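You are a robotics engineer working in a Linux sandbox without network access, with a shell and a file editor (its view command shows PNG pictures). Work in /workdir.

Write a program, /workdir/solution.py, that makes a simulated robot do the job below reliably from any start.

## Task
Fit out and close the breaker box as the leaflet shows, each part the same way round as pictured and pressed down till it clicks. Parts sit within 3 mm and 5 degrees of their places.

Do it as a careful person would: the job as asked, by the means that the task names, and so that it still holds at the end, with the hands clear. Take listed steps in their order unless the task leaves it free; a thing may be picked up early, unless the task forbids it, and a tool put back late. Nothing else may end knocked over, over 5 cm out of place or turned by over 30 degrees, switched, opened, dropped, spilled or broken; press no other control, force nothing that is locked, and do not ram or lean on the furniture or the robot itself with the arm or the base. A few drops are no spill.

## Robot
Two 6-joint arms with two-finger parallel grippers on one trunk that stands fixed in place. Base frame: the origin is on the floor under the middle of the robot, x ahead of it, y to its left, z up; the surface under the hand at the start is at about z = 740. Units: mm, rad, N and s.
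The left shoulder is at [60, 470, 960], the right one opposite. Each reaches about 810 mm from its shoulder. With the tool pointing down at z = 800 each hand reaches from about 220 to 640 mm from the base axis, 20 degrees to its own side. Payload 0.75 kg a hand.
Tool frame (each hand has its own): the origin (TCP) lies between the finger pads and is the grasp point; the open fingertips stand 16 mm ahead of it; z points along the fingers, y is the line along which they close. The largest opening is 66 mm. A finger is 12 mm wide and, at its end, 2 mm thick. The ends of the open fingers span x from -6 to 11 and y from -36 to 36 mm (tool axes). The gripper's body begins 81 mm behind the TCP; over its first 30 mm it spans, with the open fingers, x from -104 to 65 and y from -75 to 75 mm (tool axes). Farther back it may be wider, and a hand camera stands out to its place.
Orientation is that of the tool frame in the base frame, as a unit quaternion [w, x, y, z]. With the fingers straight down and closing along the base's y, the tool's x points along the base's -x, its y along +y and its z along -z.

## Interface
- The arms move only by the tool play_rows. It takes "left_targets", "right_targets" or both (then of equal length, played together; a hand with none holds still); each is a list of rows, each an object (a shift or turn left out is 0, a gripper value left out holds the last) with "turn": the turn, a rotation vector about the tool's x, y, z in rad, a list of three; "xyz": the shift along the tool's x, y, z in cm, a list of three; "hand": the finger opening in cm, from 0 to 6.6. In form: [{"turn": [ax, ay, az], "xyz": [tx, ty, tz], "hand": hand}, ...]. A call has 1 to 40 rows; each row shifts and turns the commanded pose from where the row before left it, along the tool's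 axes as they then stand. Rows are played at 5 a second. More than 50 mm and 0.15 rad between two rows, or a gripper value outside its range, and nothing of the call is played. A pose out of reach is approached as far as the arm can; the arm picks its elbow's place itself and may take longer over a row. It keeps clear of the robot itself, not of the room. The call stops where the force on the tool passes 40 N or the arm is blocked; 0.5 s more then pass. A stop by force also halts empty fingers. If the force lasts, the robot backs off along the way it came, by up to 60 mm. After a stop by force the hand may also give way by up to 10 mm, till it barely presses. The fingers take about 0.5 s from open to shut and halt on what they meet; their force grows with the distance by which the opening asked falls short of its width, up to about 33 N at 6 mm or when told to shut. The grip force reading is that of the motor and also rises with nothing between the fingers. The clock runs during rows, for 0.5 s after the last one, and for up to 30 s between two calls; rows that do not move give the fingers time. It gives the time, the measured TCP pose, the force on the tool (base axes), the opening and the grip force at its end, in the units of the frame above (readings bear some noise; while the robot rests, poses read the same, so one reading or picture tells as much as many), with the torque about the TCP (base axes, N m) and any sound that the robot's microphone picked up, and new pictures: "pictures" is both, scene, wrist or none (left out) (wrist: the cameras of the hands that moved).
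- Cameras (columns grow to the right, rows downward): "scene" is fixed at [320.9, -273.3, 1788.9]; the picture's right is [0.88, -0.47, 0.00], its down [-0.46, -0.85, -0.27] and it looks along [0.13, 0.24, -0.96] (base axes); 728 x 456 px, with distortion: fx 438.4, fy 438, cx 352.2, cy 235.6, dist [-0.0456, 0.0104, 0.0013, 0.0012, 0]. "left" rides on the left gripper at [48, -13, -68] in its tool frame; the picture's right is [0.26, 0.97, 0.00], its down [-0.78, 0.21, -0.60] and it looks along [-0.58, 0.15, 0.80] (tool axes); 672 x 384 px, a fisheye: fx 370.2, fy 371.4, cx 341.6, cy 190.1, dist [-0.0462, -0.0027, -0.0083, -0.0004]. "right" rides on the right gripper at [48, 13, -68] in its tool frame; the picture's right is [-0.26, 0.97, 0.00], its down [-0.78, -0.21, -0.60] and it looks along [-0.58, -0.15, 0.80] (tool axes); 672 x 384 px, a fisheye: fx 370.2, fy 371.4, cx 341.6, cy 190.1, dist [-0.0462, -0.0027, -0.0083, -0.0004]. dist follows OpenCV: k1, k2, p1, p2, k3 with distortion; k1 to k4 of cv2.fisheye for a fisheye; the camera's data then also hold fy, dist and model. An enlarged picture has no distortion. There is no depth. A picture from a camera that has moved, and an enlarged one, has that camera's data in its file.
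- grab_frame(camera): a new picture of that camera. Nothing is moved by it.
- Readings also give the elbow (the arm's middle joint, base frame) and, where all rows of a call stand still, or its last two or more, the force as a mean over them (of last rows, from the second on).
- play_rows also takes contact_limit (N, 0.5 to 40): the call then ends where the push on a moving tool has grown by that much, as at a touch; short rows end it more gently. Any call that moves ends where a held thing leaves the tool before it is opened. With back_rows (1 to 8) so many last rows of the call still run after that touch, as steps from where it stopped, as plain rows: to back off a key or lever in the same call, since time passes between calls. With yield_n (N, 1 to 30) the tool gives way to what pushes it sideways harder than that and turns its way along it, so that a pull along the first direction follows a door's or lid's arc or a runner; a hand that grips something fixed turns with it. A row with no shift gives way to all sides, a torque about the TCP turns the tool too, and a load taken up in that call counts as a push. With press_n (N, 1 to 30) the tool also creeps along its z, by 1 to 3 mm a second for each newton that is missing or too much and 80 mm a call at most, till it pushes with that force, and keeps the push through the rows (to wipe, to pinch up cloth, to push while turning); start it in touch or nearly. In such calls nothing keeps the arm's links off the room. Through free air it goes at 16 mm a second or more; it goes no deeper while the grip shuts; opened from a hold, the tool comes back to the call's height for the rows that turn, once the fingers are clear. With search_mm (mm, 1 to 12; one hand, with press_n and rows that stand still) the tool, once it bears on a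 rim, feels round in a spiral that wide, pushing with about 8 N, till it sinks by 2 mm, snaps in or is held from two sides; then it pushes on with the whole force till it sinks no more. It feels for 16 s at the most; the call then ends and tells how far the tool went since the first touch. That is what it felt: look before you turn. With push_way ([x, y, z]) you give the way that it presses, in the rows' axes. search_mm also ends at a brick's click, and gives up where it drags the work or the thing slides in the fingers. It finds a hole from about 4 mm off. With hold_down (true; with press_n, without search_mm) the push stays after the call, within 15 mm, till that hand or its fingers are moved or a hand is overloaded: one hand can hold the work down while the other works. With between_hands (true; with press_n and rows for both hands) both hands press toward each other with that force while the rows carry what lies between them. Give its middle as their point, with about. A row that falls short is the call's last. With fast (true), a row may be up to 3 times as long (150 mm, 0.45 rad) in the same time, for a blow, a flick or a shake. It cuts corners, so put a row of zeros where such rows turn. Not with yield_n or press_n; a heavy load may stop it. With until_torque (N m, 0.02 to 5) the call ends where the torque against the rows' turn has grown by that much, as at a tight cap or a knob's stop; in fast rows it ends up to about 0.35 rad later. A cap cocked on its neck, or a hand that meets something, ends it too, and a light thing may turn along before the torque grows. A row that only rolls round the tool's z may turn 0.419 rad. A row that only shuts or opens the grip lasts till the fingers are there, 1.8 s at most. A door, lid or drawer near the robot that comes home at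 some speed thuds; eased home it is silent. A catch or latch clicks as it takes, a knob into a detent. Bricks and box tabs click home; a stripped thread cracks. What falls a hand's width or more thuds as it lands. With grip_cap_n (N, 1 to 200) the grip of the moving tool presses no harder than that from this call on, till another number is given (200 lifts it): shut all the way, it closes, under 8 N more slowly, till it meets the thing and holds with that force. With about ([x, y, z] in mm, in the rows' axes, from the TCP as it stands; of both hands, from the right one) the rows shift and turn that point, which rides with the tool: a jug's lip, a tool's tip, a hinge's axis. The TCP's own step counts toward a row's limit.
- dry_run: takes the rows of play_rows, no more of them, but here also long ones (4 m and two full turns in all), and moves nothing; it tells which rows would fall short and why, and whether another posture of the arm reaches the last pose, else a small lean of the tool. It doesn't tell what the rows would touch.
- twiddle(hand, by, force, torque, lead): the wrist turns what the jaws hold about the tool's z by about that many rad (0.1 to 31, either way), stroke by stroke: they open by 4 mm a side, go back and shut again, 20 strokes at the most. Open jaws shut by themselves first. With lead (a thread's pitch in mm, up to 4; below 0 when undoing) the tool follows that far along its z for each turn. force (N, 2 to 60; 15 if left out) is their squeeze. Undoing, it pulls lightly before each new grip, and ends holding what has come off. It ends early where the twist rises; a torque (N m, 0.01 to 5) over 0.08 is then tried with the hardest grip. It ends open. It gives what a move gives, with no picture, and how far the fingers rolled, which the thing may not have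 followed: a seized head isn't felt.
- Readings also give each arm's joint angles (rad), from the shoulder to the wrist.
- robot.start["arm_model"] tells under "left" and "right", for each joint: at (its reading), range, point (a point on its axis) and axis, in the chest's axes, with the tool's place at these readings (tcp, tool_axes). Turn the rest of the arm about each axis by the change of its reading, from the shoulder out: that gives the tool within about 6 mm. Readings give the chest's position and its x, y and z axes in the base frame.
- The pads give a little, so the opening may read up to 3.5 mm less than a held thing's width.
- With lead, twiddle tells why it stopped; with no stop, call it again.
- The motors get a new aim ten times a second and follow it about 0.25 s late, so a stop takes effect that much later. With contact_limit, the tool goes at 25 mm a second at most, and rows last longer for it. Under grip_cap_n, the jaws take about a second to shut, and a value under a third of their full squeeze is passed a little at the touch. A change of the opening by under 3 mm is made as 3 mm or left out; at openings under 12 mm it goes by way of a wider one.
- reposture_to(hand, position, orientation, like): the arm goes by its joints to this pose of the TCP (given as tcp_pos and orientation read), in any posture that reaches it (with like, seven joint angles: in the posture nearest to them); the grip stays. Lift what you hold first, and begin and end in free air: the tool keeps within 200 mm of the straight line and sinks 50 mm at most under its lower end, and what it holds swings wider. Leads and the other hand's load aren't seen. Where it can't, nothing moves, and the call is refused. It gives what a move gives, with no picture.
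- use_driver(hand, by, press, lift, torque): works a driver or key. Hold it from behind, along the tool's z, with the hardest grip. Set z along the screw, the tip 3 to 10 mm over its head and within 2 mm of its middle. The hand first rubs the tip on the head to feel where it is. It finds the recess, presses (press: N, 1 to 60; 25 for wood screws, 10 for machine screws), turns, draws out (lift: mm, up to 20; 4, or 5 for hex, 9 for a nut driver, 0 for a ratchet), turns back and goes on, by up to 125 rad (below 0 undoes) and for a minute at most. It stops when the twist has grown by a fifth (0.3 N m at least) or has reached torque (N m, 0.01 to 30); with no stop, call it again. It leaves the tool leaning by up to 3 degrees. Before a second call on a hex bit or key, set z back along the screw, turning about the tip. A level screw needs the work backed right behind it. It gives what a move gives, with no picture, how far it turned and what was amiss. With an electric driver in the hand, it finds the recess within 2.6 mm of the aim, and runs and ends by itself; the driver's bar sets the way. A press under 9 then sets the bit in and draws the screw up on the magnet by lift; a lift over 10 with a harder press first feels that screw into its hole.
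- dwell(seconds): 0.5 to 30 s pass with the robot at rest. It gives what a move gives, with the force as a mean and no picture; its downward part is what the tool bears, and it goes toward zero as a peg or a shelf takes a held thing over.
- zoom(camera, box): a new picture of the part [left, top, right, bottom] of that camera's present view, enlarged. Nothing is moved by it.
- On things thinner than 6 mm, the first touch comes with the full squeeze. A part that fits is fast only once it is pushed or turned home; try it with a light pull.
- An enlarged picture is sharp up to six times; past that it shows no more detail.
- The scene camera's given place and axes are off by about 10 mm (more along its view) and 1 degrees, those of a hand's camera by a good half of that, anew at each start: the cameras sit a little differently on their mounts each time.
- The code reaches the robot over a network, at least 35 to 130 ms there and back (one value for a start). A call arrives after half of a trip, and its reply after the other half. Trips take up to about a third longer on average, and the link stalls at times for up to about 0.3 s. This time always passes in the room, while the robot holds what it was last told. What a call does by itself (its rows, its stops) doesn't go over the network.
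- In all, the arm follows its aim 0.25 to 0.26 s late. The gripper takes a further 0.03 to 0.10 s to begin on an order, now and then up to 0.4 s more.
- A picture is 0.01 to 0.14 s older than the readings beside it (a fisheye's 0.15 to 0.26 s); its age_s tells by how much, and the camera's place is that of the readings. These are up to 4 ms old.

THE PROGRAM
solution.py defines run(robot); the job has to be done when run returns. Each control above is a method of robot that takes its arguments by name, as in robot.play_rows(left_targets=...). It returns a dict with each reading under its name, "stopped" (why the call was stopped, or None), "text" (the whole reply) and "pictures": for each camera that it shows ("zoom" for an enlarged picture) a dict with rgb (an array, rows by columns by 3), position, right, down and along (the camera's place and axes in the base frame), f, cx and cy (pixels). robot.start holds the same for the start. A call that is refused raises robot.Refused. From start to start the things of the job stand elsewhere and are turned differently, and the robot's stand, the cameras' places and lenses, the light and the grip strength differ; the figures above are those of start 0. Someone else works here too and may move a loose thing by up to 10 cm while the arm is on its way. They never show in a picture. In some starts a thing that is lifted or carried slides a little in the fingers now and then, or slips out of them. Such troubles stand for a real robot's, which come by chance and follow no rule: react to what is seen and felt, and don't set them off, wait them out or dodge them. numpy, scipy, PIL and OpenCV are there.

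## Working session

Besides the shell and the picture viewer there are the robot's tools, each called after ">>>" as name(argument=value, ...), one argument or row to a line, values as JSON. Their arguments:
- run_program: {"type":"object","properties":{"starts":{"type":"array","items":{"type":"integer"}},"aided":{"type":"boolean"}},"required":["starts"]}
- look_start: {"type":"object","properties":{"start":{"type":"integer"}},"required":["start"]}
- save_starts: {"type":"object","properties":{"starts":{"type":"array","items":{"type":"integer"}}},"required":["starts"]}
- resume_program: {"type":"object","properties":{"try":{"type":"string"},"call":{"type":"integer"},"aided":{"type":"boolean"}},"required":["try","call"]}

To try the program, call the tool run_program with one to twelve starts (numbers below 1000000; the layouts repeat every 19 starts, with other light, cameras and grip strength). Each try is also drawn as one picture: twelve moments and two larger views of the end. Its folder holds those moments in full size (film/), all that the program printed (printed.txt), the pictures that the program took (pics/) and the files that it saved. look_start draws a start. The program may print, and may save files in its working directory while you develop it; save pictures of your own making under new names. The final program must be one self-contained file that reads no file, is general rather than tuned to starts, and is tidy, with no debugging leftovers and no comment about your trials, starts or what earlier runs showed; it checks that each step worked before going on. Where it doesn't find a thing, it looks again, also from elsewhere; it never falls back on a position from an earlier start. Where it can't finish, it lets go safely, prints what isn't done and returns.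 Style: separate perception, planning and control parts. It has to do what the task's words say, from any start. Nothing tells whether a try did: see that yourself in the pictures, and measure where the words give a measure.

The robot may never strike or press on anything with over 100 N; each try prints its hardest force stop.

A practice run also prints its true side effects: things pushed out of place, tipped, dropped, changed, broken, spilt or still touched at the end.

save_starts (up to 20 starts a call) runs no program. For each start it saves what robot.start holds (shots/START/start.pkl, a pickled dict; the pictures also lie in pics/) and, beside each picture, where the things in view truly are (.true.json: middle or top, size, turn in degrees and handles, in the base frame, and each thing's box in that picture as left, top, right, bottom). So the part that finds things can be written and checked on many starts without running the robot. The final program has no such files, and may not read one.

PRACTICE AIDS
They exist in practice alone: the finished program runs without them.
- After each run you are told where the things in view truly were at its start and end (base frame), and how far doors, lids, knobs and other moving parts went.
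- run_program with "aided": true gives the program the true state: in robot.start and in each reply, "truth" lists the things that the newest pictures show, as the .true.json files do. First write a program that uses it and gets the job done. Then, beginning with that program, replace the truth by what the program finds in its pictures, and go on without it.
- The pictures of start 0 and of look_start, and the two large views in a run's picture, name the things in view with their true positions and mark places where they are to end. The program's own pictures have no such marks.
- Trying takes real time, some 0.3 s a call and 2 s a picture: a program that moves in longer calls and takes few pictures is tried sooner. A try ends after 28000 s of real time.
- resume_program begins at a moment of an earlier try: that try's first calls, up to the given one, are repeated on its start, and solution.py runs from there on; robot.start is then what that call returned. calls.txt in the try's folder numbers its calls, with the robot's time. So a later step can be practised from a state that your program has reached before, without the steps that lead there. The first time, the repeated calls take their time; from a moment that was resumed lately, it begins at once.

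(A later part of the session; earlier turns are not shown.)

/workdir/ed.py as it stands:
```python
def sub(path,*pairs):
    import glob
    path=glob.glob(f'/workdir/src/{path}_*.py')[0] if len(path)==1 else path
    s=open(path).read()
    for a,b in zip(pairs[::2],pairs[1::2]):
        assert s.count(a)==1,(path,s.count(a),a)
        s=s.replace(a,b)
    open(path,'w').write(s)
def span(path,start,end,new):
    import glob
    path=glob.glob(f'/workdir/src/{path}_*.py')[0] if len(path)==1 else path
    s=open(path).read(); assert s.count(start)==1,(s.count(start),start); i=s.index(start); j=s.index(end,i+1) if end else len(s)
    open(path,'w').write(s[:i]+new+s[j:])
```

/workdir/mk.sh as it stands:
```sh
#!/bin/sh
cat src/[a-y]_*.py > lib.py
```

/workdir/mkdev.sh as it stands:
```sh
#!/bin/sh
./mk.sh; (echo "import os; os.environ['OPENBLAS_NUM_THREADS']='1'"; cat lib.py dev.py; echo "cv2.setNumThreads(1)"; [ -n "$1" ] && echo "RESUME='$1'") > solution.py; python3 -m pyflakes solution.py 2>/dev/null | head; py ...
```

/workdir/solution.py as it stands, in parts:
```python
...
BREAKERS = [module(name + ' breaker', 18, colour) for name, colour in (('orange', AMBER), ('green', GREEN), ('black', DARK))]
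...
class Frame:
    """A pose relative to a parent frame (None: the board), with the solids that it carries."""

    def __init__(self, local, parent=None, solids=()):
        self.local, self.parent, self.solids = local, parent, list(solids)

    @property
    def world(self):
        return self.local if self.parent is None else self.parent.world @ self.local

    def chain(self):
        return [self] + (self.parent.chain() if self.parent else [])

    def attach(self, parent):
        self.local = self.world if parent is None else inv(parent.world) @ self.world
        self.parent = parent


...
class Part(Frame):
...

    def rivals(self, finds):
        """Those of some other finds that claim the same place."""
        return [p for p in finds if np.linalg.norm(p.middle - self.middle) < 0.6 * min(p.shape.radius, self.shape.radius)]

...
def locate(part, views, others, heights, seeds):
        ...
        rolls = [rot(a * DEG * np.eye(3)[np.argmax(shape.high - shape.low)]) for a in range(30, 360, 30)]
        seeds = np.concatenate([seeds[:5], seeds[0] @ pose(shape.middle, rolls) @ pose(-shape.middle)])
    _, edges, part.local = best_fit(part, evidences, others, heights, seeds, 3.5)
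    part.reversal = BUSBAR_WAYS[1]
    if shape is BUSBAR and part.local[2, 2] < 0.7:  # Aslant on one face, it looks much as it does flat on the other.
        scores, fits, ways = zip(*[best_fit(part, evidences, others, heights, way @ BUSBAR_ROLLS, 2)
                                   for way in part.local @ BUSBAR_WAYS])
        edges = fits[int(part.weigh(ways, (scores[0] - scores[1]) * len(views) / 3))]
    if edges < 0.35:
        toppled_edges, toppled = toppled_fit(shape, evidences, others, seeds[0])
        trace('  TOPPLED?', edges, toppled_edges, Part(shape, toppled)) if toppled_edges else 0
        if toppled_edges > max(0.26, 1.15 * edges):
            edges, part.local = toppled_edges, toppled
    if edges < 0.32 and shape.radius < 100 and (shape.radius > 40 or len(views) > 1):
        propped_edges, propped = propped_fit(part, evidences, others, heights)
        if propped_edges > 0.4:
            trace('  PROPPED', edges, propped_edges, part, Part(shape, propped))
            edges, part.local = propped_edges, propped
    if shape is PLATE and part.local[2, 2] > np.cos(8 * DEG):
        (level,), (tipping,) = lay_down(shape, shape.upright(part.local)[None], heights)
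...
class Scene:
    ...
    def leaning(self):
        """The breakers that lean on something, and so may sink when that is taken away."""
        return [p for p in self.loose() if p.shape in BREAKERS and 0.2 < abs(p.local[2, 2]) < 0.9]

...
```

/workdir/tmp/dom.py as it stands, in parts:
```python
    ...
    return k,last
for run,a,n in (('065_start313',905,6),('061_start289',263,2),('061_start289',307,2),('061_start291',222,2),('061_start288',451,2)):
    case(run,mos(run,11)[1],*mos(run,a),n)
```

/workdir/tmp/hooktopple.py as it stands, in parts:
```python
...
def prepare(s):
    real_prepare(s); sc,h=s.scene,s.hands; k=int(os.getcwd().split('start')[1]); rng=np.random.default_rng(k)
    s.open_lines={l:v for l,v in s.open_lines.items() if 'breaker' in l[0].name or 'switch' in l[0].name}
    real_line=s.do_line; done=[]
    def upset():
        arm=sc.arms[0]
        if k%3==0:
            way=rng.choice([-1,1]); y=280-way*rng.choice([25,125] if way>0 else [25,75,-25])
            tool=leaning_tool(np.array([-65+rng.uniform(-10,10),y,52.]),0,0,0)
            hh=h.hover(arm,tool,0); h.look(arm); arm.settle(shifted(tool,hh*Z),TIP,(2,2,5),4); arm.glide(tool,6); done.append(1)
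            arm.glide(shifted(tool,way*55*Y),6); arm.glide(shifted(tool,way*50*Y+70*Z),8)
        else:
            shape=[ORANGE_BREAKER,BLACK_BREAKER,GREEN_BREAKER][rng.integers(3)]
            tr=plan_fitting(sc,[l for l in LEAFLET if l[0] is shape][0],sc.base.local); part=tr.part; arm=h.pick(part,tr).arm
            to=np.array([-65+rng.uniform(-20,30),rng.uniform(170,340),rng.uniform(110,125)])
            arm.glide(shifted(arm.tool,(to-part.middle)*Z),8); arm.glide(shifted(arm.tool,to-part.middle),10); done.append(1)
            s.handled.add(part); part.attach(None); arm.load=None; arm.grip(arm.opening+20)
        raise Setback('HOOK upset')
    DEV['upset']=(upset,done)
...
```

```bash
cd /workdir && python3 - <<'E'
from ed import *
sub('e','''    if edges < 0.35:
        toppled_edges''','''    if edges < 0.35 or part.leans:
        toppled_edges''','''max(0.26, 1.15 * edges)''','''max(0.26, (0.8 if part.leans else 1.15) * edges)''','''    def rivals(self, finds):
''','''    @property
    def leans(self):
        return 0.2 < abs(self.local[2, 2]) < 0.9

    def rivals(self, finds):
''')
sub('f','''p.shape in BREAKERS and 0.2 < abs(p.local[2, 2]) < 0.9]''','''p.shape in BREAKERS and p.leans]''')
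sub('tmp/dom.py',''',('061_start289',307,2)''','')
E
./mk.sh && time python3 - 'TOPPLED?' < tmp/dom.py | cut -c1-250; ./mkdev.sh; cat tmp/hooktopple.py >> solution.py; sed -i "s/if 'breaker' in l\[0\].name or 'switch' in l\[0\].name/if 'breaker' in l[0].name or 'switch' in l[0].name or 'busbar' in l[0].name/" solution.py; python3 -c "import solution"
```

```text
065_start313 11 27s ['green  [-65 180  35] t0 x+1 f0.46', 'black  [-66 230  35] t0 x+1 f0.54']
  TOPPLED? 0.28 0.49 orange [-62 257  22] t70 x+1 f0.00
  TOPPLED? 0.37 0.54 black  [-65 209  19] t65 x+1 f0.00
065_start313 910 3s ['orange [-62 257  22] t70 x+1 f0.37', 'green  [-66 330  35] t0 x+1 f0.54', 'green  [-65 157  16] t79 x+1 f0.44', 'black  [-66 380  35] t0 x+1 f0.58', 'black  [-65 209  19] t65 x+1 f0.50']
061_start289 11 6s ['orange [-65 280  36] t1 x+1 f0.45', 'green  [-65 330  35] t1 x+1 f0.44', 'green  [-65 180  35] t0 x+1 f0.43', 'black  [-65 230  35] t0 x+1 f0.43', 'black  [-65 380  35] t1 x+1 f0.40']
  TOPPLED? 0.44 0.44 orange [-66 302  26] t62 x+1 f0.00
  TOPPLED? 0.53 0.27 orange [-67 154  18] t83 x+1 f0.00
  TOPPLED? 0.20 0.45 orange [-66 302  26] t62 x+1 f0.00
  TOPPLED? 0.15 0.37 orange [-65 251  27] t53 x+1 f0.00
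  TOPPLED? 0.18 0.37 orange [-65 251  27] t53 x+1 f0.00
  TOPPLED? 0.23 0.45 orange [-66 302  26] t62 x+1 f0.00
  TOPPLED? 0.14 0.20 orange [-73 207  18] t78 x+1 f0.00
  TOPPLED? 0.14 0.45 orange [-66 302  26] t61 x+1 f0.00
  TOPPLED? 0.11 0.20 orange [-73 207  18] t78 x+1 f0.00
  TOPPLED? 0.31 0.55 green  [-66 356  19] t90 x+1 f0.00
  TOPPLED? 0.11 0.15 black  [-66 208  18] t83 x+1 f0.00
  TOPPLED? 0.23 0.41 black  [-65 251  27] t53 x+1 f0.00
  TOPPLED? 0.13 0.15 black  [-65 208  18] t83 x+1 f0.00
  TOPPLED? 0.16 0.15 black  [-65 208  18] t83 x+1 f0.00
  TOPPLED? 0.12 0.15 black  [-65 208  18] t84 x+1 f0.00
  TOPPLED? 0.13 0.41 black  [-65 251  27] t53 x+1 f0.00
  TOPPLED? 0.09 0.41 black  [-65 251  27] t53 x+1 f0.00
  TOPPLED? 0.09 0.14 black  [-66 208  23] t67 x-1 f0.00
  TOPPLED? 0.16 0.38 black  [-66 302  26] t62 x-1 f0.00
  TOPPLED? 0.09 0.11 black  [-65 257  29] t48 x-1 f0.00
  TOPPLED? 0.10 0.28 black  [-73 208  18] t75 x+1 f0.00
  TOPPLED? 0.17 0.26 black  [-73 207  18] t77 x+1 f0.00
  TOPPLED? 0.31 0.48 black  [-66 302  26] t62 x+1 f0.00
  TOPPLED? 0.22 0.16 black  [-77 208  18] t76 x+1 f0.00
  TOPPLED? 0.54 0.24 black  [-78 208  18] t74 x+1 f0.00
  TOPPLED? 0.11 0.24 black  [-78 208  18] t74 x+1 f0.00
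  TOPPLED? 0.17 0.26 black  [-73 208  18] t76 x+1 f0.00
  TOPPLED? 0.31 0.49 black  [-66 302  26] t62 x+1 f0.00
061_start289 268 14s ['orange [-66 302  26] t61 x+1 f0.26', 'green  [-66 356  19] t90 x+1 f0.47', 'green  [-65 151  10] t101 x+1 f0.39', 'black  [-65 251  27] t53 x+1 f0.25', 'black  [-84 217  60] t11 x-1 f0.18']
061_start291 11 7s ['orange [-65 280  35] t0 x+1 f0.55', 'green  [-65 330  35] t0 x+1 f0.53', 'green  [-65 180  35] t0 x+1 f0.48', 'black  [-65 380  35] t0 x+1 f0.56', 'black  [-65 230  35] t0 x+1 f0.53']
  TOPPLED? 0.51 0.50 orange [-64 259  18] t70 x+1 f0.00
  TOPPLED? 0.44 0.54 black  [-66 209  26] t58 x+1 f0.00
061_start291 227 3s ['orange [-64 259  18] t70 x+1 f0.39', 'green  [-65 330  35] t0 x+1 f0.49', 'green  [-64 154  10] t100 x+1 f0.43', 'black  [-65 380  35] t0 x+1 f0.57', 'black  [-66 209  26] t58 x+1 f0.51']
061_start288 11 6s ['orange [-65 280  36] t1 x+1 f0.54', 'green  [-65 330  36] t1 x+1 f0.54', 'green  [-65 180  35] t1 x+1 f0.44', 'black  [-65 379  37] t1 x+1 f0.55', 'black  [-65 230  35] t1 x+1 f0.53']
  TOPPLED? 0.02 0.09 black  [-54 355  22] t68 x+1 f0.00
  TOPPLED? 0.05 0.09 black  [-54 355  22] t68 x+1 f0.00
  TOPPLED? 0.29 0.48 orange [-65 209  26] t59 x+1 f0.00
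  TOPPLED? 0.18 0.47 orange [-65 209  26] t59 x+1 f0.00
  TOPPLED? 0.14 0.30 orange [-65 152  18] t80 x+1 f0.00
  TOPPLED? 0.10 0.48 orange [-65 209  26] t59 x+1 f0.00
  TOPPLED? 0.13 0.14 orange [-65 348  18] t76 x+1 f0.00
  TOPPLED? 0.29 0.47 orange [-65 209  26] t59 x+1 f0.00
  TOPPLED? 0.18 0.47 orange [-65 209  26] t59 x+1 f0.00
  TOPPLED? 0.17 0.30 orange [-65 152  18] t80 x+1 f0.00
  TOPPLED? 0.10 0.48 orange [-65 209  26] t59 x+1 f0.00
  TOPPLED? 0.13 0.14 orange [-65 348  18] t76 x+1 f0.00
  TOPPLED? 0.51 0.52 black  [-65 209  23] t59 x+1 f0.00
  TOPPLED? 0.50 0.52 black  [-65 209  26] t59 x+1 f0.00
  TOPPLED? 0.24 0.52 black  [-65 209  23] t59 x+1 f0.00
  TOPPLED? 0.12 0.52 black  [-65 209  23] t59 x+1 f0.00
  TOPPLED? 0.24 0.53 black  [-65 209  23] t59 x+1 f0.00
  TOPPLED? 0.44 0.52 black  [-65 209  26] t59 x+1 f0.00
  TOPPLED? 0.41 0.47 orange [-65 209  26] t60 x+1 f0.00
  TOPPLED? 0.41 0.47 orange [-65 209  26] t60 x+1 f0.00
  TOPPLED? 0.44 0.52 black  [-65 209  26] t59 x+1 f0.00
  TOPPLED? 0.44 0.52 black  [-65 209  26] t59 x+1 f0.00
061_start288 457 16s ['green  [-65 330  37] t1 x+1 f0.50', 'green  [-65 152  10] t95 x+1 f0.46', 'black  [-65 209  23] t59 x+1 f0.48']
real	1m54.971s
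user	3m22.297s
sys	0m0.605s
```

>>> run_program(
  starts=[286,287,289,290,291,292],
  aided=true,
)

```text
start 286: the program ran to its end; ended at 1654 s after 1205 calls; force stops 7, the hardest at 40 N; side effects: none; picture: runs/066_start286/film.png
truly, at the start (base frame, mm): neutral bar middle [480.0, -185.0, 763.0], turned -90.0 degrees; earth bar middle [480.0, -280.0, 763.0], turned -90.0 degrees; cable entry middle [418.0, -165.0, 757.0], turned -90.0 degrees; cable entry middle [375.0, -41.0, 753.0], turned -163.0 degrees; red-lever main switch middle [615.0, 365.0, 783.0], turned -90.0 degrees; blue-lever safety switch middle [667.0, 286.0, 766.0], turned 29.0 degrees; orange-lever breaker middle [475.0, 300.0, 783.0], turned -90.0 degrees; black-lever breaker middle [475.0, 400.0, 783.0], turned -90.0 degrees; black-lever breaker middle [475.0, 250.0, 783.0], turned -90.0 degrees; green-lever breaker middle [475.0, 350.0, 783.0], turned -90.0 degrees; green-lever breaker middle [475.0, 200.0, 783.0], turned -90.0 degrees; comb busbar middle [428.0, 20.0, 763.0], turned -90.0 degrees; front cover middle [610.0, -260.0, 778.0], turned -90.0 degrees; blanking plate middle [367.0, -291.0, 746.0], turned 173.0 degrees; blanking plate middle [401.0, -365.0, 754.0], turned 41.0 degrees; breaker box board middle [540.0, 20.0, 748.0], turned -90.0 degrees
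truly, at the end (base frame, mm): neutral bar middle [481.0, -184.0, 763.0], turned -90.0 degrees; earth bar middle [481.0, -279.0, 763.0], turned -90.0 degrees; cable entry middle [419.0, -164.0, 757.0], turned -90.0 degrees; cable entry middle [372.0, -40.0, 752.0], turned -166.0 degrees; red-lever main switch middle [597.0, 101.0, 790.0], turned -90.0 degrees; blue-lever safety switch middle [597.0, 65.0, 790.0], turned -90.0 degrees; orange-lever breaker middle [597.0, 38.0, 789.0], turned -89.0 degrees; black-lever breaker middle [597.0, 20.0, 790.0], turned -89.0 degrees; black-lever breaker middle [597.0, 2.0, 790.0], turned -90.0 degrees; green-lever breaker middle [597.0, -16.0, 790.0], turned -90.0 degrees; green-lever breaker middle [597.0, -34.0, 790.0], turned -91.0 degrees; comb busbar middle [561.0, 11.0, 799.0], turned -90.0 degrees; front cover middle [611.0, -259.0, 778.0], turned -90.0 degrees; blanking plate middle [367.0, -291.0, 746.0], turned 173.0 degrees; blanking plate middle [402.0, -364.0, 754.0], turned 41.0 degrees; brown carton left bottom flap middle [433.0, -875.0, 748.0], turned to 0.0 degrees (shut 90.0, open 0.0)
truly, parts that move: brown carton left bottom flap turns from 90 (shut) to 0 (open) degrees: 0 at the start, 0 to 0 on the way, 0 at the end
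Setback: the left arm was stopped: stopped in row 13 (left hand): the held thing left the tool; the commanded pose is now the measured one
Setback: HOOK upset
Setback: the orange breaker does not go home
Setback: the black breaker has turned in the fingers
Not done: fitting the cable entry, fitting the cable entry, fitting the neutral bar, fitting the earth bar, fitting the cover, fitting the blanking plate, fitting the blanking plate

start 287: the program ran to its end; ended at 803 s after 524 calls; force stops 0; side effects: none; picture: runs/066_start287/film.png
truly, at the start (base frame, mm): neutral bar middle [331.0, -188.0, 754.0], turned -26.0 degrees; earth bar middle [380.0, -330.0, 763.0], turned -90.0 degrees; cable entry middle [343.0, -301.0, 755.0], turned 138.0 degrees; cable entry middle [286.0, -302.0, 755.0], turned 13.0 degrees; red-lever main switch middle [515.0, 315.0, 783.0], turned -90.0 degrees; blue-lever safety switch middle [612.0, 195.0, 764.0], turned 0.0 degrees; orange-lever breaker middle [375.0, 250.0, 783.0], turned -90.0 degrees; black-lever breaker middle [375.0, 350.0, 783.0], turned -90.0 degrees; black-lever breaker middle [375.0, 200.0, 783.0], turned -90.0 degrees; green-lever breaker middle [375.0, 300.0, 783.0], turned -90.0 degrees; green-lever breaker middle [375.0, 150.0, 783.0], turned -90.0 degrees; comb busbar middle [328.0, -30.0, 763.0], turned -90.0 degrees; front cover middle [510.0, -310.0, 778.0], turned -90.0 degrees; blanking plate middle [318.0, -355.0, 754.0], turned -90.0 degrees; blanking plate middle [349.0, -422.0, 754.0], turned -172.0 degrees; breaker box board middle [440.0, -30.0, 748.0], turned -90.0 degrees
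truly, at the end (base frame, mm): neutral bar middle [331.0, -188.0, 754.0], turned -26.0 degrees; earth bar middle [380.0, -330.0, 763.0], turned -90.0 degrees; cable entry middle [343.0, -301.0, 755.0], turned 138.0 degrees; cable entry middle [286.0, -302.0, 755.0], turned 13.0 degrees; red-lever main switch middle [494.0, 51.0, 789.0], turned -91.0 degrees; blue-lever safety switch middle [494.0, 15.0, 789.0], turned -91.0 degrees; orange-lever breaker middle [494.0, -12.0, 790.0], turned -91.0 degrees; black-lever breaker middle [494.0, -30.0, 790.0], turned -90.0 degrees; black-lever breaker middle [494.0, -48.0, 790.0], turned -90.0 degrees; green-lever breaker middle [494.0, -84.0, 790.0], turned -90.0 degrees; green-lever breaker middle [494.0, -66.0, 789.0], turned -90.0 degrees; comb busbar middle [459.0, -39.0, 799.0], turned -90.0 degrees; front cover middle [510.0, -310.0, 778.0], turned -90.0 degrees; blanking plate middle [318.0, -355.0, 754.0], turned -90.0 degrees; blanking plate middle [349.0, -422.0, 754.0], turned -172.0 degrees; blue work t-shirt middle [472.0, 563.0, 787.0], its own corners (two of the hem, then the upper outer ends) [[464.0, 657.0, 747.0], [492.0, 553.0, 746.0], [343.0, 643.0, 756.0], [532.0, 632.0, 745.0]], the middle of its top edge [440.0, 452.0, 748.0], 12% lying open
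truly, parts that move: brown carton left bottom flap turns from 90 (shut) to 0 (open) degrees: 0 at the start, 0 to 0 on the way, 0 at the end
Setback: HOOK upset
Not done: fitting the cable entry, fitting the cable entry, fitting the neutral bar, fitting the earth bar, fitting the cover, fitting the blanking plate, fitting the blanking plate

start 289: the program ran to its end; ended at 1285 s after 1060 calls; force stops 1, the hardest at 40 N; side effects: none; picture: runs/066_start289/film.png
truly, at the start (base frame, mm): neutral bar middle [380.0, -135.0, 763.0], turned -90.0 degrees; earth bar middle [380.0, -230.0, 763.0], turned -90.0 degrees; cable entry middle [318.0, -115.0, 757.0], turned -90.0 degrees; cable entry middle [318.0, -180.0, 757.0], turned -90.0 degrees; red-lever main switch middle [589.0, 411.0, 766.0], turned -14.0 degrees; blue-lever safety switch middle [580.0, 299.0, 766.0], turned 47.0 degrees; orange-lever breaker middle [375.0, 350.0, 783.0], turned -90.0 degrees; black-lever breaker middle [375.0, 450.0, 783.0], turned -90.0 degrees; black-lever breaker middle [375.0, 300.0, 783.0], turned -90.0 degrees; green-lever breaker middle [375.0, 400.0, 783.0], turned -90.0 degrees; green-lever breaker middle [375.0, 250.0, 783.0], turned -90.0 degrees; comb busbar middle [328.0, 70.0, 763.0], turned -90.0 degrees; front cover middle [567.0, -268.0, 776.0], turned -95.0 degrees; blanking plate middle [318.0, -255.0, 754.0], turned -90.0 degrees; blanking plate middle [289.0, -330.0, 754.0], turned -15.0 degrees; breaker box board middle [440.0, 70.0, 748.0], turned -90.0 degrees
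truly, at the end (base frame, mm): neutral bar middle [380.0, -134.0, 763.0], turned -90.0 degrees; earth bar middle [380.0, -229.0, 763.0], turned -90.0 degrees; cable entry middle [318.0, -114.0, 757.0], turned -90.0 degrees; cable entry middle [318.0, -179.0, 757.0], turned -90.0 degrees; red-lever main switch middle [494.0, 152.0, 790.0], turned -90.0 degrees; blue-lever safety switch middle [494.0, 116.0, 790.0], turned -90.0 degrees; orange-lever breaker middle [494.0, 89.0, 790.0], turned -90.0 degrees; black-lever breaker middle [494.0, 53.0, 790.0], turned -90.0 degrees; black-lever breaker middle [494.0, 71.0, 790.0], turned -90.0 degrees; green-lever breaker middle [494.0, 36.0, 790.0], turned -90.0 degrees; green-lever breaker middle [494.0, 17.0, 790.0], turned -90.0 degrees; comb busbar middle [459.0, 62.0, 799.0], turned -90.0 degrees; front cover middle [567.0, -268.0, 776.0], turned -95.0 degrees; blanking plate middle [318.0, -254.0, 754.0], turned -90.0 degrees; blanking plate middle [289.0, -329.0, 754.0], turned -15.0 degrees; brown carton left bottom flap middle [333.0, -825.0, 748.0], turned to 0.0 degrees (shut 90.0, open 0.0)
truly, parts that move: brown carton left bottom flap turns from 90 (shut) to 0 (open) degrees: 0 at the start, 0 to 0 on the way, 0 at the end
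Setback: HOOK upset
Setback: the busbar does not click
Setback: the fingers did not take hold as planned
Setback: the fingers did not take hold as planned
Setback: no busbar is to be seen
Setback: the busbar is not where it was
Setback: the fingers did not take hold as planned
Setback: no busbar is to be seen
Giving up: too many setbacks.
Not done: fitting the cable entry, fitting the cable entry, fitting the neutral bar, fitting the earth bar, fitting the busbar, fitting the cover, fitting the blanking plate, fitting the blanking plate

start 290: the program ran to its end; ended at 885 s after 613 calls; force stops 0; side effects: none; picture: runs/066_start290/film.png
truly, at the start (base frame, mm): neutral bar middle [480.0, -185.0, 763.0], turned -90.0 degrees; earth bar middle [491.0, -258.0, 754.0], turned -167.0 degrees; cable entry middle [418.0, -165.0, 757.0], turned -90.0 degrees; cable entry middle [368.0, -145.0, 752.0], turned 56.0 degrees; red-lever main switch middle [615.0, 365.0, 783.0], turned -90.0 degrees; blue-lever safety switch middle [712.0, 250.0, 764.0], turned 5.0 degrees; orange-lever breaker middle [475.0, 300.0, 783.0], turned -90.0 degrees; black-lever breaker middle [475.0, 400.0, 783.0], turned -90.0 degrees; black-lever breaker middle [475.0, 250.0, 783.0], turned -90.0 degrees; green-lever breaker middle [475.0, 350.0, 783.0], turned -90.0 degrees; green-lever breaker middle [475.0, 200.0, 783.0], turned -90.0 degrees; comb busbar middle [428.0, 20.0, 763.0], turned -90.0 degrees; front cover middle [610.0, -260.0, 778.0], turned -90.0 degrees; blanking plate middle [418.0, -305.0, 754.0], turned -90.0 degrees; blanking plate middle [369.0, -374.0, 751.0], turned 58.0 degrees; breaker box board middle [540.0, 20.0, 748.0],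 turned -90.0 degrees
truly, at the end (base frame, mm): neutral bar middle [480.0, -185.0, 763.0], turned -90.0 degrees; earth bar middle [492.0, -258.0, 754.0], turned -167.0 degrees; cable entry middle [418.0, -165.0, 757.0], turned -90.0 degrees; cable entry middle [367.0, -146.0, 751.0], turned 57.0 degrees; red-lever main switch middle [596.0, 100.0, 790.0], turned -90.0 degrees; blue-lever safety switch middle [596.0, 64.0, 790.0], turned -90.0 degrees; orange-lever breaker middle [597.0, 37.0, 789.0], turned -90.0 degrees; black-lever breaker middle [596.0, 19.0, 790.0], turned -90.0 degrees; black-lever breaker middle [596.0, 1.0, 789.0], turned -91.0 degrees; green-lever breaker middle [596.0, -17.0, 790.0], turned -90.0 degrees; green-lever breaker middle [596.0, -35.0, 790.0], turned -91.0 degrees; comb busbar middle [561.0, 10.0, 799.0], turned -90.0 degrees; front cover middle [610.0, -260.0, 778.0], turned -90.0 degrees; blanking plate middle [418.0, -305.0, 754.0], turned -90.0 degrees; blanking plate middle [369.0, -374.0, 751.0], turned 58.0 degrees; brown carton left bottom flap middle [433.0, -875.0, 748.0], turned to 0.0 degrees (shut 90.0, open 0.0)
truly, parts that move: brown carton left bottom flap turns from 90 (shut) to 0 (open) degrees: 0 at the start, 0 to 0 on the way, 0 at the end
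Setback: HOOK upset
Not done: fitting the cable entry, fitting the cable entry, fitting the neutral bar, fitting the earth bar, fitting the cover, fitting the blanking plate, fitting the blanking plate

start 291: the program ran to its end; ended at 763 s after 545 calls; force stops 0; side effects: none; picture: runs/066_start291/film.png
truly, at the start (base frame, mm): neutral bar middle [380.0, -135.0, 763.0], turned -90.0 degrees; earth bar middle [380.0, -230.0, 763.0], turned -90.0 degrees; cable entry middle [318.0, -115.0, 757.0], turned -90.0 degrees; cable entry middle [318.0, -180.0, 757.0], turned -90.0 degrees; red-lever main switch middle [515.0, 415.0, 783.0], turned -90.0 degrees; blue-lever safety switch middle [578.0, 324.0, 766.0], turned -8.0 degrees; orange-lever breaker middle [375.0, 350.0, 783.0], turned -90.0 degrees; black-lever breaker middle [375.0, 450.0, 783.0], turned -90.0 degrees; black-lever breaker middle [375.0, 300.0, 783.0], turned -90.0 degrees; green-lever breaker middle [375.0, 400.0, 783.0], turned -90.0 degrees; green-lever breaker middle [375.0, 250.0, 783.0], turned -90.0 degrees; comb busbar middle [328.0, 70.0, 763.0], turned -90.0 degrees; front cover middle [510.0, -210.0, 778.0], turned -90.0 degrees; blanking plate middle [318.0, -255.0, 754.0], turned -90.0 degrees; blanking plate middle [306.0, -337.0, 754.0], turned -123.0 degrees; breaker box board middle [440.0, 70.0, 748.0], turned -90.0 degrees
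truly, at the end (base frame, mm): neutral bar middle [380.0, -135.0, 763.0], turned -90.0 degrees; earth bar middle [380.0, -230.0, 763.0], turned -90.0 degrees; cable entry middle [318.0, -115.0, 757.0], turned -90.0 degrees; cable entry middle [318.0, -180.0, 757.0], turned -90.0 degrees; red-lever main switch middle [495.0, 151.0, 790.0], turned -90.0 degrees; blue-lever safety switch middle [495.0, 115.0, 790.0], turned -89.0 degrees; orange-lever breaker middle [495.0, 88.0, 790.0], turned -90.0 degrees; black-lever breaker middle [495.0, 52.0, 790.0], turned -90.0 degrees; black-lever breaker middle [495.0, 70.0, 790.0], turned -90.0 degrees; green-lever breaker middle [495.0, 34.0, 790.0], turned -90.0 degrees; green-lever breaker middle [495.0, 16.0, 790.0], turned -90.0 degrees; comb busbar middle [460.0, 61.0, 799.0], turned -90.0 degrees; front cover middle [510.0, -210.0, 778.0], turned -90.0 degrees; blanking plate middle [318.0, -255.0, 754.0], turned -90.0 degrees; blanking plate middle [306.0, -337.0, 754.0], turned -123.0 degrees; brown carton left bottom flap middle [333.0, -825.0, 748.0], turned to 0.0 degrees (shut 90.0, open 0.0)
truly, parts that move: brown carton left bottom flap turns from 90 (shut) to 0 (open) degrees: 0 at the start, 0 to 0 on the way, 0 at the end
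Setback: HOOK upset
Setback: the green breaker is not where it was
Not done: fitting the cable entry, fitting the cable entry, fitting the neutral bar, fitting the earth bar, fitting the cover, fitting the blanking plate, fitting the blanking plate

start 292: the program ran to its end; ended at 934 s after 603 calls; force stops 0; side effects: none; picture: runs/066_start292/film.png
truly, at the start (base frame, mm): neutral bar middle [380.0, -285.0, 763.0], turned -90.0 degrees; earth bar middle [380.0, -380.0, 763.0], turned -90.0 degrees; cable entry middle [318.0, -265.0, 757.0], turned -90.0 degrees; cable entry middle [318.0, -330.0, 757.0], turned -90.0 degrees; red-lever main switch middle [542.0, 244.0, 786.0], turned -32.0 degrees; blue-lever safety switch middle [583.0, 130.0, 766.0], turned 35.0 degrees; orange-lever breaker middle [375.0, 200.0, 783.0], turned -90.0 degrees; black-lever breaker middle [375.0, 300.0, 783.0], turned -90.0 degrees; black-lever breaker middle [375.0, 150.0, 783.0], turned -90.0 degrees; green-lever breaker middle [375.0, 250.0, 783.0], turned -90.0 degrees; green-lever breaker middle [375.0, 100.0, 783.0], turned -90.0 degrees; comb busbar middle [329.0, -80.0, 763.0], turned -90.0 degrees; front cover middle [510.0, -360.0, 778.0], turned -90.0 degrees; blanking plate middle [318.0, -405.0, 754.0], turned -90.0 degrees; blanking plate middle [342.0, -496.0, 752.0], turned -61.0 degrees; breaker box board middle [440.0, -80.0, 748.0], turned -90.0 degrees
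truly, at the end (base frame, mm): neutral bar middle [380.0, -285.0, 763.0], turned -90.0 degrees; earth bar middle [380.0, -380.0, 763.0], turned -90.0 degrees; cable entry middle [318.0, -265.0, 757.0], turned -90.0 degrees; cable entry middle [318.0, -330.0, 757.0], turned -90.0 degrees; red-lever main switch middle [494.0, 0.0, 790.0], turned -90.0 degrees; blue-lever safety switch middle [494.0, -36.0, 790.0], turned -90.0 degrees; orange-lever breaker middle [494.0, -63.0, 790.0], turned -90.0 degrees; black-lever breaker middle [494.0, -99.0, 790.0], turned -91.0 degrees; black-lever breaker middle [494.0, -81.0, 790.0], turned -91.0 degrees; green-lever breaker middle [494.0, -135.0, 790.0], turned -91.0 degrees; green-lever breaker middle [494.0, -117.0, 789.0], turned -91.0 degrees; comb busbar middle [459.0, -90.0, 799.0], turned -90.0 degrees; front cover middle [510.0, -360.0, 778.0], turned -90.0 degrees; blanking plate middle [318.0, -405.0, 754.0], turned -90.0 degrees; blanking plate middle [342.0, -497.0, 752.0], turned -62.0 degrees; red tape gun middle [454.0, -781.0, 769.0], turned 10.0 degrees
Setback: the left arm was stopped: stopped in row 5 (left hand): the held thing left the tool; the commanded pose is now the measured one
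Setback: the safety switch is not where it was
Setback: HOOK upset
Setback: the right arm was stopped: stopped in row 6 (right hand): the held thing left the tool; the commanded pose is now the measured one
Not done: fitting the cable entry, fitting the cable entry, fitting the neutral bar, fitting the earth bar, fitting the cover, fitting the blanking plate, fitting the blanking plate
```

```bash
cd /workdir; cp -r src bak/src066; grep -nE "=====|SETBACK|CRASH|absent|snap|pop" runs/066_start289/printed.txt | cut -c1-170 | head -60; cat lg.sh
```

```text
#!/bin/sh
# lg.sh run from to [grep -v pattern]
awk -v a=$2 -v b=$3 '{n=($1=="!!")?$2:$1} n+0>=a && n+0<=b' runs/$1/log.txt | grep -vE "${4:-XXXX}|stops so far" | sed -E 's/ +/ /g; s/\[ /[/g; s/ \]/]/g; s/\.([] ])/\1/g' | cut -c1-150
```

```bash
cd /workdir && cat src/h_arm.py
```

```text
# ======================================================================================
# Control: one arm
# ======================================================================================

class Setback(Exception):
    """A step did not go as planned."""


class Stopped(Setback):
    """A move was cut short."""


class Empty(Setback):
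    """The fingers shut on nothing."""


class Arm:
    """Moves an arm by its joints, allowing for their friction and give."""

    GIVE = np.array([4.0, 3.0, 4.0, 20.0, 15.0, 30.0]) / 1000  # rad per N m
    FRICTION = np.array([[-2.4, -4, -7.3, -1, -3.5, -2], [2.2, 2.8, 6.5, 3.5, 2.5, 2.5]]) / 1000
    SAG = np.array([[0, -66, -29, -150, -80, 0], [0, -16, -30, -150, -70, 0]]) / 1000  # rad per m of lever
    JITTER = np.array([0.6, 2, 3.5, 1.5, 1.5, 4]) / 1000
    DEEPEST = 12  # how far a press can take the tool beyond its goal without anything giving way

    def __init__(self, robot, name):
        start = robot.start
        self.robot, self.name = robot, name
        self.side = 1 if name == 'left' else -1
        self.chain = Chain(start['arm_model'][name])
        w, x, y, z = start[name + '_orientation']
        tool = pose(start[name + '_tcp_pos'], Rotation.from_quat([x, y, z, w]).as_matrix())
        self.shoulder = pose(start['chest position'] + self.chain.shoulder)
        self.model = Calibration(self.chain, self.shoulder, inv(tool) @ camera_pose(start['pictures'][name]))
        self.hand = Frame(pose())
        self.camera = Camera(self.model.mount, self.hand)
        self.fingers = [Frame(pose(), self.hand, finger_solids(side)) for side in (-1, 1)]
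        self.links = [Frame(pose(), self.hand, gripper_solids())] + [
            Frame(pose(), None, [box(50, 50, (-60, 340), OTHER, traced=False)]) for _ in range(2)]
        self.learnt_lag, self.trim = np.zeros((2, 2, 6))
        self.correction = (np.zeros(6), np.zeros(6))
        self.clicks, self.pops, self.load = 0, [], None
        self.read(start)
        self.aim = self.home = self.q

    def stand_aside(self):
        """Takes the arm out of the scene camera's way, to the place where it rests from then on."""
        self.home = plan_rest(self, self.robot.start['pictures']['scene']['position'])
        self.swing([self.home])
        self.sync()

    def anchor(self, robot_pose):
        self.model = Calibration(self.chain, robot_pose @ self.shoulder, self.model.mount)
        self.place_frames()

    @property
    def tool(self):
        return self.hand.local

    @property
    def at_rest(self):
        return abs(self.q - self.home).max() < 0.1

    def local_error(self, q):
        """What the last picture showed beyond the calibration; it fades as the arm moves on."""
        where, step = self.correction
        return step * np.exp(-((q - where) ** 2).sum() / 0.2 ** 2)

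    def place_frames(self):
        self.hand.local = nudged(self.model.forward(self.q), self.local_error(self.q))
        self.camera.local = self.model.mount
        for side, finger in zip((-1, 1), self.fingers):
            finger.local = pose(Y * side * self.opening / 2)
        _, points, axes = self.model.frames(self.q)
        for link, start, end in zip(self.links[1:], points[1:], points[2:]):
            along = unit(end - start)
            link.local = pose(start, np.c_[np.cross(axes[1], along), axes[1], along])

    def read(self, reply):
        self.q = np.array(reply[self.name + '_joint angles'])[Chain.USED]
        self.opening = reply[self.name + '_gripper_width']
        self.force = np.array(reply.get(self.name + '_mean force', reply[self.name + '_contact_force']))
        self.place_frames()

    def heed(self, reply):
        """Takes in the reply to a move; the parts that click home are counted, less those that pop out again."""
        self.read(reply)
        sounds = str(reply.get('heard'))
        self.clicks += sounds.count('snap') - sounds.count('pop')
        self.pops += [apply(self.tool, TIP)] * sounds.count('pop')
        if reply['stopped'] or 'now the measured' in reply['text']:
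            self.aim = self.q
            raise Stopped(f"the {self.name} arm was stopped: {reply['stopped']}")

    def joints_for(self, tool):
        q = self.model.solve(tool)[0]
        return self.model.solve(nudged(tool, -self.local_error(q)))[0]

    def jacobian(self, q, point):
        """Motion of a point of the tool (mm) and turn of the tool, for each joint's turn."""
        tool, points, axes = self.model.frames(q)
        return np.c_[np.cross(axes, apply(tool, point) - points), axes].T

    def lags(self, q):
        """How far the aim leads each joint that turns back (first row) or forth (second row)."""
        tool, points, axes = self.chain.frames(q)
        levers = np.cross(points[3] + 60 * tool[:3, 2] - points, axes)[:, 2] / 1000
        return self.FRICTION + self.SAG * levers + self.learnt_lag + self.trim

    def sync(self):
        """Tells the robot the aim outright, since a sum of many rows drifts."""
        tool = self.shoulder @ self.chain.frames(self.aim)[0]
        orientation = np.roll(Rotation.from_matrix(tool[:3, :3]).as_quat(), 1)
        self.heed(self.robot.reposture_to(hand=self.name, position=tool[:3, 3].tolist(), orientation=orientation.tolist(),
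                                          like=np.insert(self.aim, 2, 0).tolist()))

    def send(self, aims, opening=None, still=0):
        """Plays a list of joint aims, one to a row where they lie near enough together."""
        rows, last = [], self.chain.frames(self.aim)[0]
        for aim in aims:
            tool = self.chain.frames(aim)[0]
            shift, turn = apart(last, tool)
            count = int(max(shift / 48, turn / 0.145)) + 1
            way = [between(last, tool, i / count) for i in range(count + 1)]
            rows += [{'xyz': list(step[:3] / 10), 'turn': list(step[3:])} for step in map(difference, way, way[1:])]
            self.aim, last = aim, tool
        rows += [{'xyz': [0, 0, 0]} for _ in range(still)]
        if opening is not None:
            rows[0]['hand'] = float(np.clip(opening, 0, 66)) / 10
        for first in range(0, len(rows), 40):
            self.heed(self.robot.play_rows(**{self.name + '_targets': rows[first:first + 40]}))

    def follow(self, path, opening=None, still=0, push=None):
        """Leads the joints through the path and tells which way each went last.

        A joint that is to stand still is aimed well within its friction.  push adds a force: (vector, point of the tool).
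        """
        aims, last, heading = [], self.q, np.zeros(6)
        low, high = self.lags(self.q)
        margin = np.minimum((high - low) / 2, 0.009)
        idle = np.clip(self.aim - self.q, low + margin, high - margin)
        for q in path:
            moves = abs(q - last) > 0.0008
            heading, last = np.where(moves, np.sign(q - last), heading), np.where(moves, q, last)
            aims.append(q + np.select([heading < 0, heading > 0], list(self.lags(q)), idle))
            if push is not None:
                aims[-1] += self.GIVE * (push[0] @ self.jacobian(q, push[1])[:3]) / 1000
        self.send(aims, opening, still)
        return np.array([heading < 0, heading > 0])

    def follow_freely(self, path, opening=None, still=0):
        """Follows a path in free air, and learns from where the joints come to rest."""
        before, way = self.q, np.array([[-1], [1]])
        went = self.follow(path, opening, still)
        excess, moved = np.clip(self.aim - self.q - self.lags(self.q), -0.006, 0.006), abs(self.q - before) > 0.002
        self.learnt_lag += 0.08 * went * moved * (excess + self.trim)
        self.trim = np.clip(np.where(moved, 0.3 * (self.trim + went * excess),
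                                     self.trim + 0.7 * went * way * np.maximum(way * excess, 0)), -0.009, 0.009)

    def swing(self, waypoints, opening=None, pace=35):
        """Travels through joint waypoints in free air, easing in and out; pace is in mm a row."""
        path = []
        for a, b in zip([self.q] + list(waypoints), waypoints):
            count = int(max(abs(b - a) * [700, 700, 450, 300, 300, 280]) / pace * 1.3) + 1
            path += [a + (b - a) * (1 - np.cos(np.pi * (i + 1) / count)) / 2 for i in range(count)]
        self.trim *= 0
        self.follow(path, opening, still=1)

    def line(self, goal, pace):
        shift, turn = apart(self.tool, goal)
        count = int(max(shift, 200 * turn) / pace) + 1
        return [self.joints_for(between(self.tool, goal, (i + 1) / count)) for i in range(count)]

    def glide(self, goal, pace=10, opening=None):
        self.trim *= 0
        self.follow(self.line(goal, pace), opening)

    def step_to(self, goal, point, within=(0.8, 0.8, 1.5)):
        """Joint angles that bring a point of the tool near its goal; a joint turns only if that is worth its jitter."""
        scale = np.r_[within, [0.018 * min(within)] * 3]
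        error = np.r_[-self.miss(goal, point), rotvec(goal @ inv(self.tool))] / scale
        used = np.array(list(itertools.product((0, 1), repeat=6)))[:, None]
        slopes = used * self.jacobian(self.q, point) / scale[:, None]
        across = slopes.transpose(0, 2, 1)
        steps = np.linalg.solve(across @ slopes + np.eye(6) / 0.04 ** 2, across @ error[:, None])
        costs = (((slopes @ steps)[..., 0] - error) ** 2).sum(1) + ((slopes * self.JITTER) ** 2).sum((1, 2))
        return self.q + steps[costs.argmin(), :, 0]

    def miss(self, goal, point):
        return apply(self.tool, point) - apply(goal, point)

    def settle(self, goal, point, within=(0.8, 0.8, 1.5), tries=12):
        """Corrects in free air till the point of the tool is where the goal has it."""
        for _ in range(tries):
            if (abs(self.miss(goal, point)) < within).all() and apart(self.tool, goal)[1] < 2 * DEG:
                break
            self.follow_freely([self.step_to(goal, point, np.minimum(within, (1, 1, 2)))])

    def lower(self, goal, point, beyond):
        """Goes down to a pose and a little beyond, in short steps, till something holds the tool up."""
        start = self.miss(goal, point)[2]
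        for height in np.linspace(start, -beyond, int(max(start + beyond, 0) / 3) + 2)[1:]:
            if self.miss(goal, point)[2] > height + 1:
                self.follow([self.step_to(shifted(goal, height * Z), point)])
            trace('  lower', height, self.miss(goal, point), self.force)
            if self.miss(goal, point)[2] > height + 4.5:
                break

    def work_in(self, goal, point):
        """Lowers the load into a seat, circling under a light push where it catches.  Returns whether it had to circle."""
        self.lower(goal, point, 2)
        circled = False
        for radius, force in ((0, 6), (1.5, 6), (2.5, 7), (3.5, 8), (1.5, 10), (3, 11)):
            height = self.miss(goal, point)[2]
            if height < (3.2 if radius else 2):
                break
            offsets = [radius * rot(Z * a)[0] for a in np.arange(9 if radius else 0) * np.pi / 4] + [0 * X]
            self.follow([self.joints_for(shifted(goal, o + (height - 1) * Z)) for o in offsets], push=(-force * Z, point))
            trace('  wiggle', radius, self.miss(goal, point), self.force, self.opening)
            if 4 < self.miss(goal, point)[2] < height - 2:
                self.lower(goal, point, 2)
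            circled = radius > 0
        return circled

    def slide(self, goal, point):
        """Moves a load that rests on something sideways till it is over its goal."""
        for _ in range(3):
            self.follow([self.step_to(shifted(goal, self.miss(goal, point)[2] * Z), point, (0.8, 0.5, 1))])
            trace('  slide', self.miss(goal, point), self.force)
            if abs(self.miss(goal, point)[1]) < 0.8:
                break

    def press(self, goal, point, hardest, clicks):
        """Presses down harder and harder till the count of clicks has passed the given one, or something gives way."""
        for force in np.linspace(10, hardest, round((hardest - 10) / 4) + 1):
            if self.clicks > clicks or self.miss(goal, point)[2] < -self.DEEPEST:
                break
            q = self.step_to(shifted(goal, self.miss(goal, point)[2] * Z), point)
            q[1] = max(q[1], self.q[1]) + 0.002
            try:
                self.follow([q], push=(-force * Z, point), still=1)
            except Stopped:
                break
            trace('  press', force, self.miss(goal, point), self.force, self.opening)
        self.relax()

    def haul(self, goals):
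        """Drags what the fingers hold through some poses, pushing as hard as that takes."""
        push = np.zeros(3)
        for goal in goals:
            for _ in range(6):
                try:
                    self.follow(self.line(goal, 2.5), push=(push, TIP))
                except Stopped:
                    push = np.zeros(3)
                trace('  haul', push, self.miss(goal, TIP), self.force, self.opening)
                if np.linalg.norm(self.miss(goal, TIP)) < 2:
                    break
                push = np.clip(push - np.clip(0.6 * self.miss(goal, TIP), -4, 4), -15, 15)

    def relax(self):
        self.send([self.q + self.lags(self.q).mean(0)])

    def grip(self, opening):
        self.send([self.aim], opening, still=3)
```

```bash
cd /workdir && grep -E "=====|SETBACK|CRASH|absent|snap|pop" runs/066_start289/log.txt | cut -c1-150 | head -60
```

```text
67 ===== t=102 real=98 cpu=19 mem=268 main switch
   !! 129 ['heard: snap'] None
132 ===== t=200 real=189 cpu=23 mem=268 safety switch
   !! 226 ['heard: snap'] None
229 ===== t=355 real=329 cpu=28 mem=268 orange breaker
246 SETBACK HOOK upset 
   !! 324 ['heard: snap'] None
327 ===== t=452 real=443 cpu=45 mem=268 black breaker
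   !! 359 ['heard: snap'] None
362 ===== t=496 real=488 cpu=47 mem=268 black breaker
   !! 480 ['heard: snap'] None
483 ===== t=619 real=637 cpu=63 mem=268 green breaker
   !! 517 ['heard: snap'] None
520 ===== t=666 real=687 cpu=65 mem=268 green breaker
   !! 590 ['heard: pop'] None
   !! 593 ['heard: snap'] None
   !! 598 ['heard: snap'] None
599 ===== t=766 real=792 cpu=70 mem=268 busbar
   !! 639 ['heard: snap'] None
   !! 641 ['heard: pop'] None
   !! 654 ['heard: snap'] None
   !! 655 ['heard: pop'] None
   !! 694 ['heard: snap'] None
   !! 695 ['heard: pop'] None
757 SETBACK the busbar does not click 
786 SETBACK the fingers did not take hold as planned 
817 SETBACK the fingers did not take hold as planned 
900 SETBACK no busbar is to be seen 
938   absent <busbar [13. -8. 56.] t29/0 err [-4.8 -0.2  5.3] dy0> v938
938 SETBACK the busbar is not where it was 
970 SETBACK the fingers did not take hold as planned 
1053 SETBACK no busbar is to be seen 
1053 ===== t=1268 real=1315 cpu=132 mem=268 nest
```

```bash
cd /workdir && ./lg.sh 066_start289 560 830 "glance|travel|lower|lead|fit |held|stray" | head -190
```

```text
568 lying <green b [-101 109 9] t90/90 err [-0 0.4 -0.2]> v568 left 45.00 4.16
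572 at grasp [-0.5 1.3 0.2] [-2.8 5.9 5.6]
573 gripped 45.00 44.00 [-0.2 1.2 0.4]
574 lifted 30 [0.1 0.1 29.2]
576 carrying <green b [-101 110 38] t90/90 err [-0.1 -0.2 -0]> v576 
576 shift in hand [0.3 -0.2 -0 0.2 -0 -0.4]
576 put True [54.4 -53.1 5.2] [-0 0 1]
580 carrying <green b [54 -56 112] t1/5 err [0.1 2.6 0] dy-0> v580 
580 lined up [-0.9 1.5 -4.5]
584 carrying <green b [55 -55 51] t3/4 err [-0.3 0.1 -0.3] dy-1> v584 
585 lined up [-0.3 -0.4 -0.7]
589 wiggle 0 [0.6 -0.4 4.4] [-8.3 4.2 6.1] 44.00
 !! 590 ['heard: pop'] None
590 wiggle 1.50 [-0.7 -0.6 2.2] [16.5 -13 -2.8] 44.00
591 press 10.00 [-0.9 -0.6 1.2] [-1.4 0.4 13.1] 44.00
592 press 14.00 [-0.2 -0.3 1] [2.7 -3.3 17.2] 44.00
 !! 593 ['heard: snap'] None
593 press 18.00 [0.3 0 0.3] [0.4 -1 20.1] 44.40
594 press 22.00 [0.4 0.2 0.2] [1.9 -1.2 23.6] 44.00
595 press 26.00 [0.4 -0.6 0.1] [9.2 -7.4 27] 44.00
596 press 30.00 [1 0.3 0] [-0.1 -1 31.2] 44.40
 !! 598 ['heard: snap'] None
599 ===== t=766 real=792 cpu=70 mem=268 busbar
601 base? 0.50 0.44 [-0.3 0.5 0] <base [54 1 19] t0/0 err [-0 0.3 0.3] dy-0> v601
606 way round 0.12 0 0.14
606 lying <busbar [-112 0 16] t2/0 err [0.1 0.4 0.5] dy-0> v606 left 18.00 -0.11
611 at grasp [-0.6 1 0.2] [-1.9 3.4 3.5]
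612 gripped 18.00 16.60 [-0.6 1 0.2]
613 lifted 30 [0.2 -1 29.8]
615 way round 0.00 0 0.14
615 carrying <busbar [-111 1 45] t2/0 err [-0.1 -0 0.5] dy0> v615 
615 shift in hand [0.3 -0.2 -0.3 0.4 0.7 -0.1]
615 put True [19.4 -8.2 35.6] [-0 0 1]
619 way round 0.03 0 0.17
619 carrying <busbar [21 -6 84] t3/3 err [1.8 -0.4 -0.7] dy-0> v619 
622 way round 0.03 0 0.20
622 carrying <busbar [20 -9 91] t2/1 err [1.9 0.3 -0.5] dy-0> v622 
622 lined up [0.3 -0.9 3.4]
625 way round 0.01 0 0.21
625 carrying <busbar [20 -7 65] t1/1 err [1.5 -0.3 -0.3] dy0> v625 
629 lined up [0.5 0 -1.1]
635 wiggle 0 [0.6 0.7 1.3] [11.4 -15 -1.8] 16.60
636 press 10.00 [0.6 0.1 1.4] [-1.7 5 10] 16.60
637 press 14.00 [0.6 0.1 1] [5 -6.3 14] 16.60
638 press 18.00 [0.6 0.1 1] [5.3 -4.6 17.6] 16.60
 !! 639 ['heard: snap'] None
639 press 22.00 [0.4 -0.1 0.1] [0.5 1.9 17.3] 16.60
 !! 641 ['heard: pop'] None
 !! 654 ['heard: snap'] None
 !! 655 ['heard: pop'] None
672 press 10.00 [0.6 -1.2 -1.9] [-4.6 4.1 12.1] 0.00
673 press 13.83 [0.5 -0.7 -2] [-1.4 1.1 14.9] 0.00
674 press 17.67 [0.6 -0.8 -2.7] [-2.2 0.8 16.1] 0.00
675 press 21.50 [1 -1.1 -2.7] [9.8 -9.3 32.3] 0.00
676 press 25.33 [0.8 -1 -2.2] [4.7 -4.6 25.7] 0.00
677 press 29.17 [0.6 -0.7 -2.1] [5 -5.1 23.8] 0.00
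678 press 33.00 [0.8 -0.5 -2.1] [10.3 -8.1 26.9] 0.00
693 press 10.00 [0.3 -0.3 -3.3] [-1.1 -0.5 12.7] 0.00
 !! 694 ['heard: snap'] None
694 press 13.83 [0 -0 -3.3] [1.1 -0.7 15.7] 0.00
 !! 695 ['heard: pop'] None
707 press 10.00 [0.8 -1.6 -2.8] [-4.4 4.6 10.1] 0.00
708 press 13.83 [1.3 -1.4 -2.2] [-2 2.8 13.6] 0.00
709 press 17.67 [1.3 -1.4 -2] [-1.6 0 15.9] 0.00
710 press 21.50 [1.1 -1.1 -2.8] [3 -2.5 19.2] 0.00
711 press 25.33 [0.5 -0.6 -2.4] [-4.2 4.5 20.6] 0.00
 !! 712 ['stopped in row 2 (left hand): the force on the tool passed its limit at 40 N (the readings are from after the stop); the commanded pose is n
729 press 10.00 [0.2 0.1 -2.1] [-0.8 1.8 15] 0.00
730 press 13.83 [0.5 -0.2 -2.1] [-4.4 5 14.7] 0.00
731 press 17.67 [0.3 -0 -2.6] [-3.7 2.7 17.4] 0.00
732 press 21.50 [-0 0.2 -2.7] [2.4 -2.5 21.6] 0.00
733 press 25.33 [0.5 -0.2 -2] [-4.8 4.7 23.3] 0.00
734 press 29.17 [0.6 0 -2] [4 -4.5 26.2] 0.00
735 press 33.00 [0.6 0.6 -2.2] [4.6 -3.8 26.6] 0.00
749 press 10.00 [0.3 0.7 -2.2] [1.3 -0.3 10.7] 0.00
750 press 13.83 [0.6 0.7 -1.9] [-3.2 2 14] 0.00
751 press 17.67 [0.5 1.1 -1.7] [-1.8 2.4 15.4] 0.00
752 press 21.50 [-0.1 0.3 -1.7] [1 -2.1 20] 0.00
753 press 25.33 [-0.1 0.3 -1.7] [1 -0.6 21.5] 0.00
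754 press 29.17 [-0.3 0.4 -1.8] [-0.5 -1.5 24.9] 0.00
755 press 33.00 [0.7 1.1 -1.2] [5.3 -5.4 28.2] 0.00
757 SETBACK the busbar does not click 
771 board? 0.46 0.47 [0.3 -0.5 0] -0.03
772 base? 0.47 0.44 [-0.2 0.2 0] <base [54 2 20] t1> v772
773 survey v773 <cover [126 -336 30] t3/3 err [-0.7 1.7 1.9] dy0> <busbar [16 -3 59] t1/0 err [-2.1 4.8 7.8] dy1> <neutral [-60 -205 15] t1/0 err [-0.
775 base? 0.47 0.44 [-0.2 0.2 0] <base [54 2 20] t1> v775
780 way round 0.00 0 0.22
780 lying <busbar [14 -8 59] t1/0 err [-4 -0.3 8.2] dy-1> v780 left 18.00 -0.15
784 at grasp [-0.5 0.3 -0.6] [-4.6 5.8 2.7]
785 gripped 18.00 0.00 [-0.6 0.6 -1.6]
786 SETBACK the fingers did not take hold as planned 
800 board? 0.46 0.47 [0.3 -0.6 0] -0.03
801 base? 0.47 0.44 [-0.2 0.4 0] <base [54 2 20] t1> v801
804 survey v804 <cover [126 -336 30] t3/3 err [-0.7 1.7 1.9] dy0> <neutral [-60 -205 15] t1/0 err [-0.4 -1.3 -0] dy0> <earth b [-60 -300 15] t1/0 err 
806 base? 0.47 0.44 [-0.2 0.4 0] <base [54 2 20] t1> v806
811 way round -0.00 0 0.02
811 lying <busbar [15 -9 59] t3/0 err [-3.1 -1 7.8] dy0> v811 left 18.00 -0.13
815 at grasp [-0.6 1.1 0.9] [-5.1 6.5 2.5]
816 gripped 18.00 0.00 [-0.7 -0.6 0.4]
817 SETBACK the fingers did not take hold as planned 
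```

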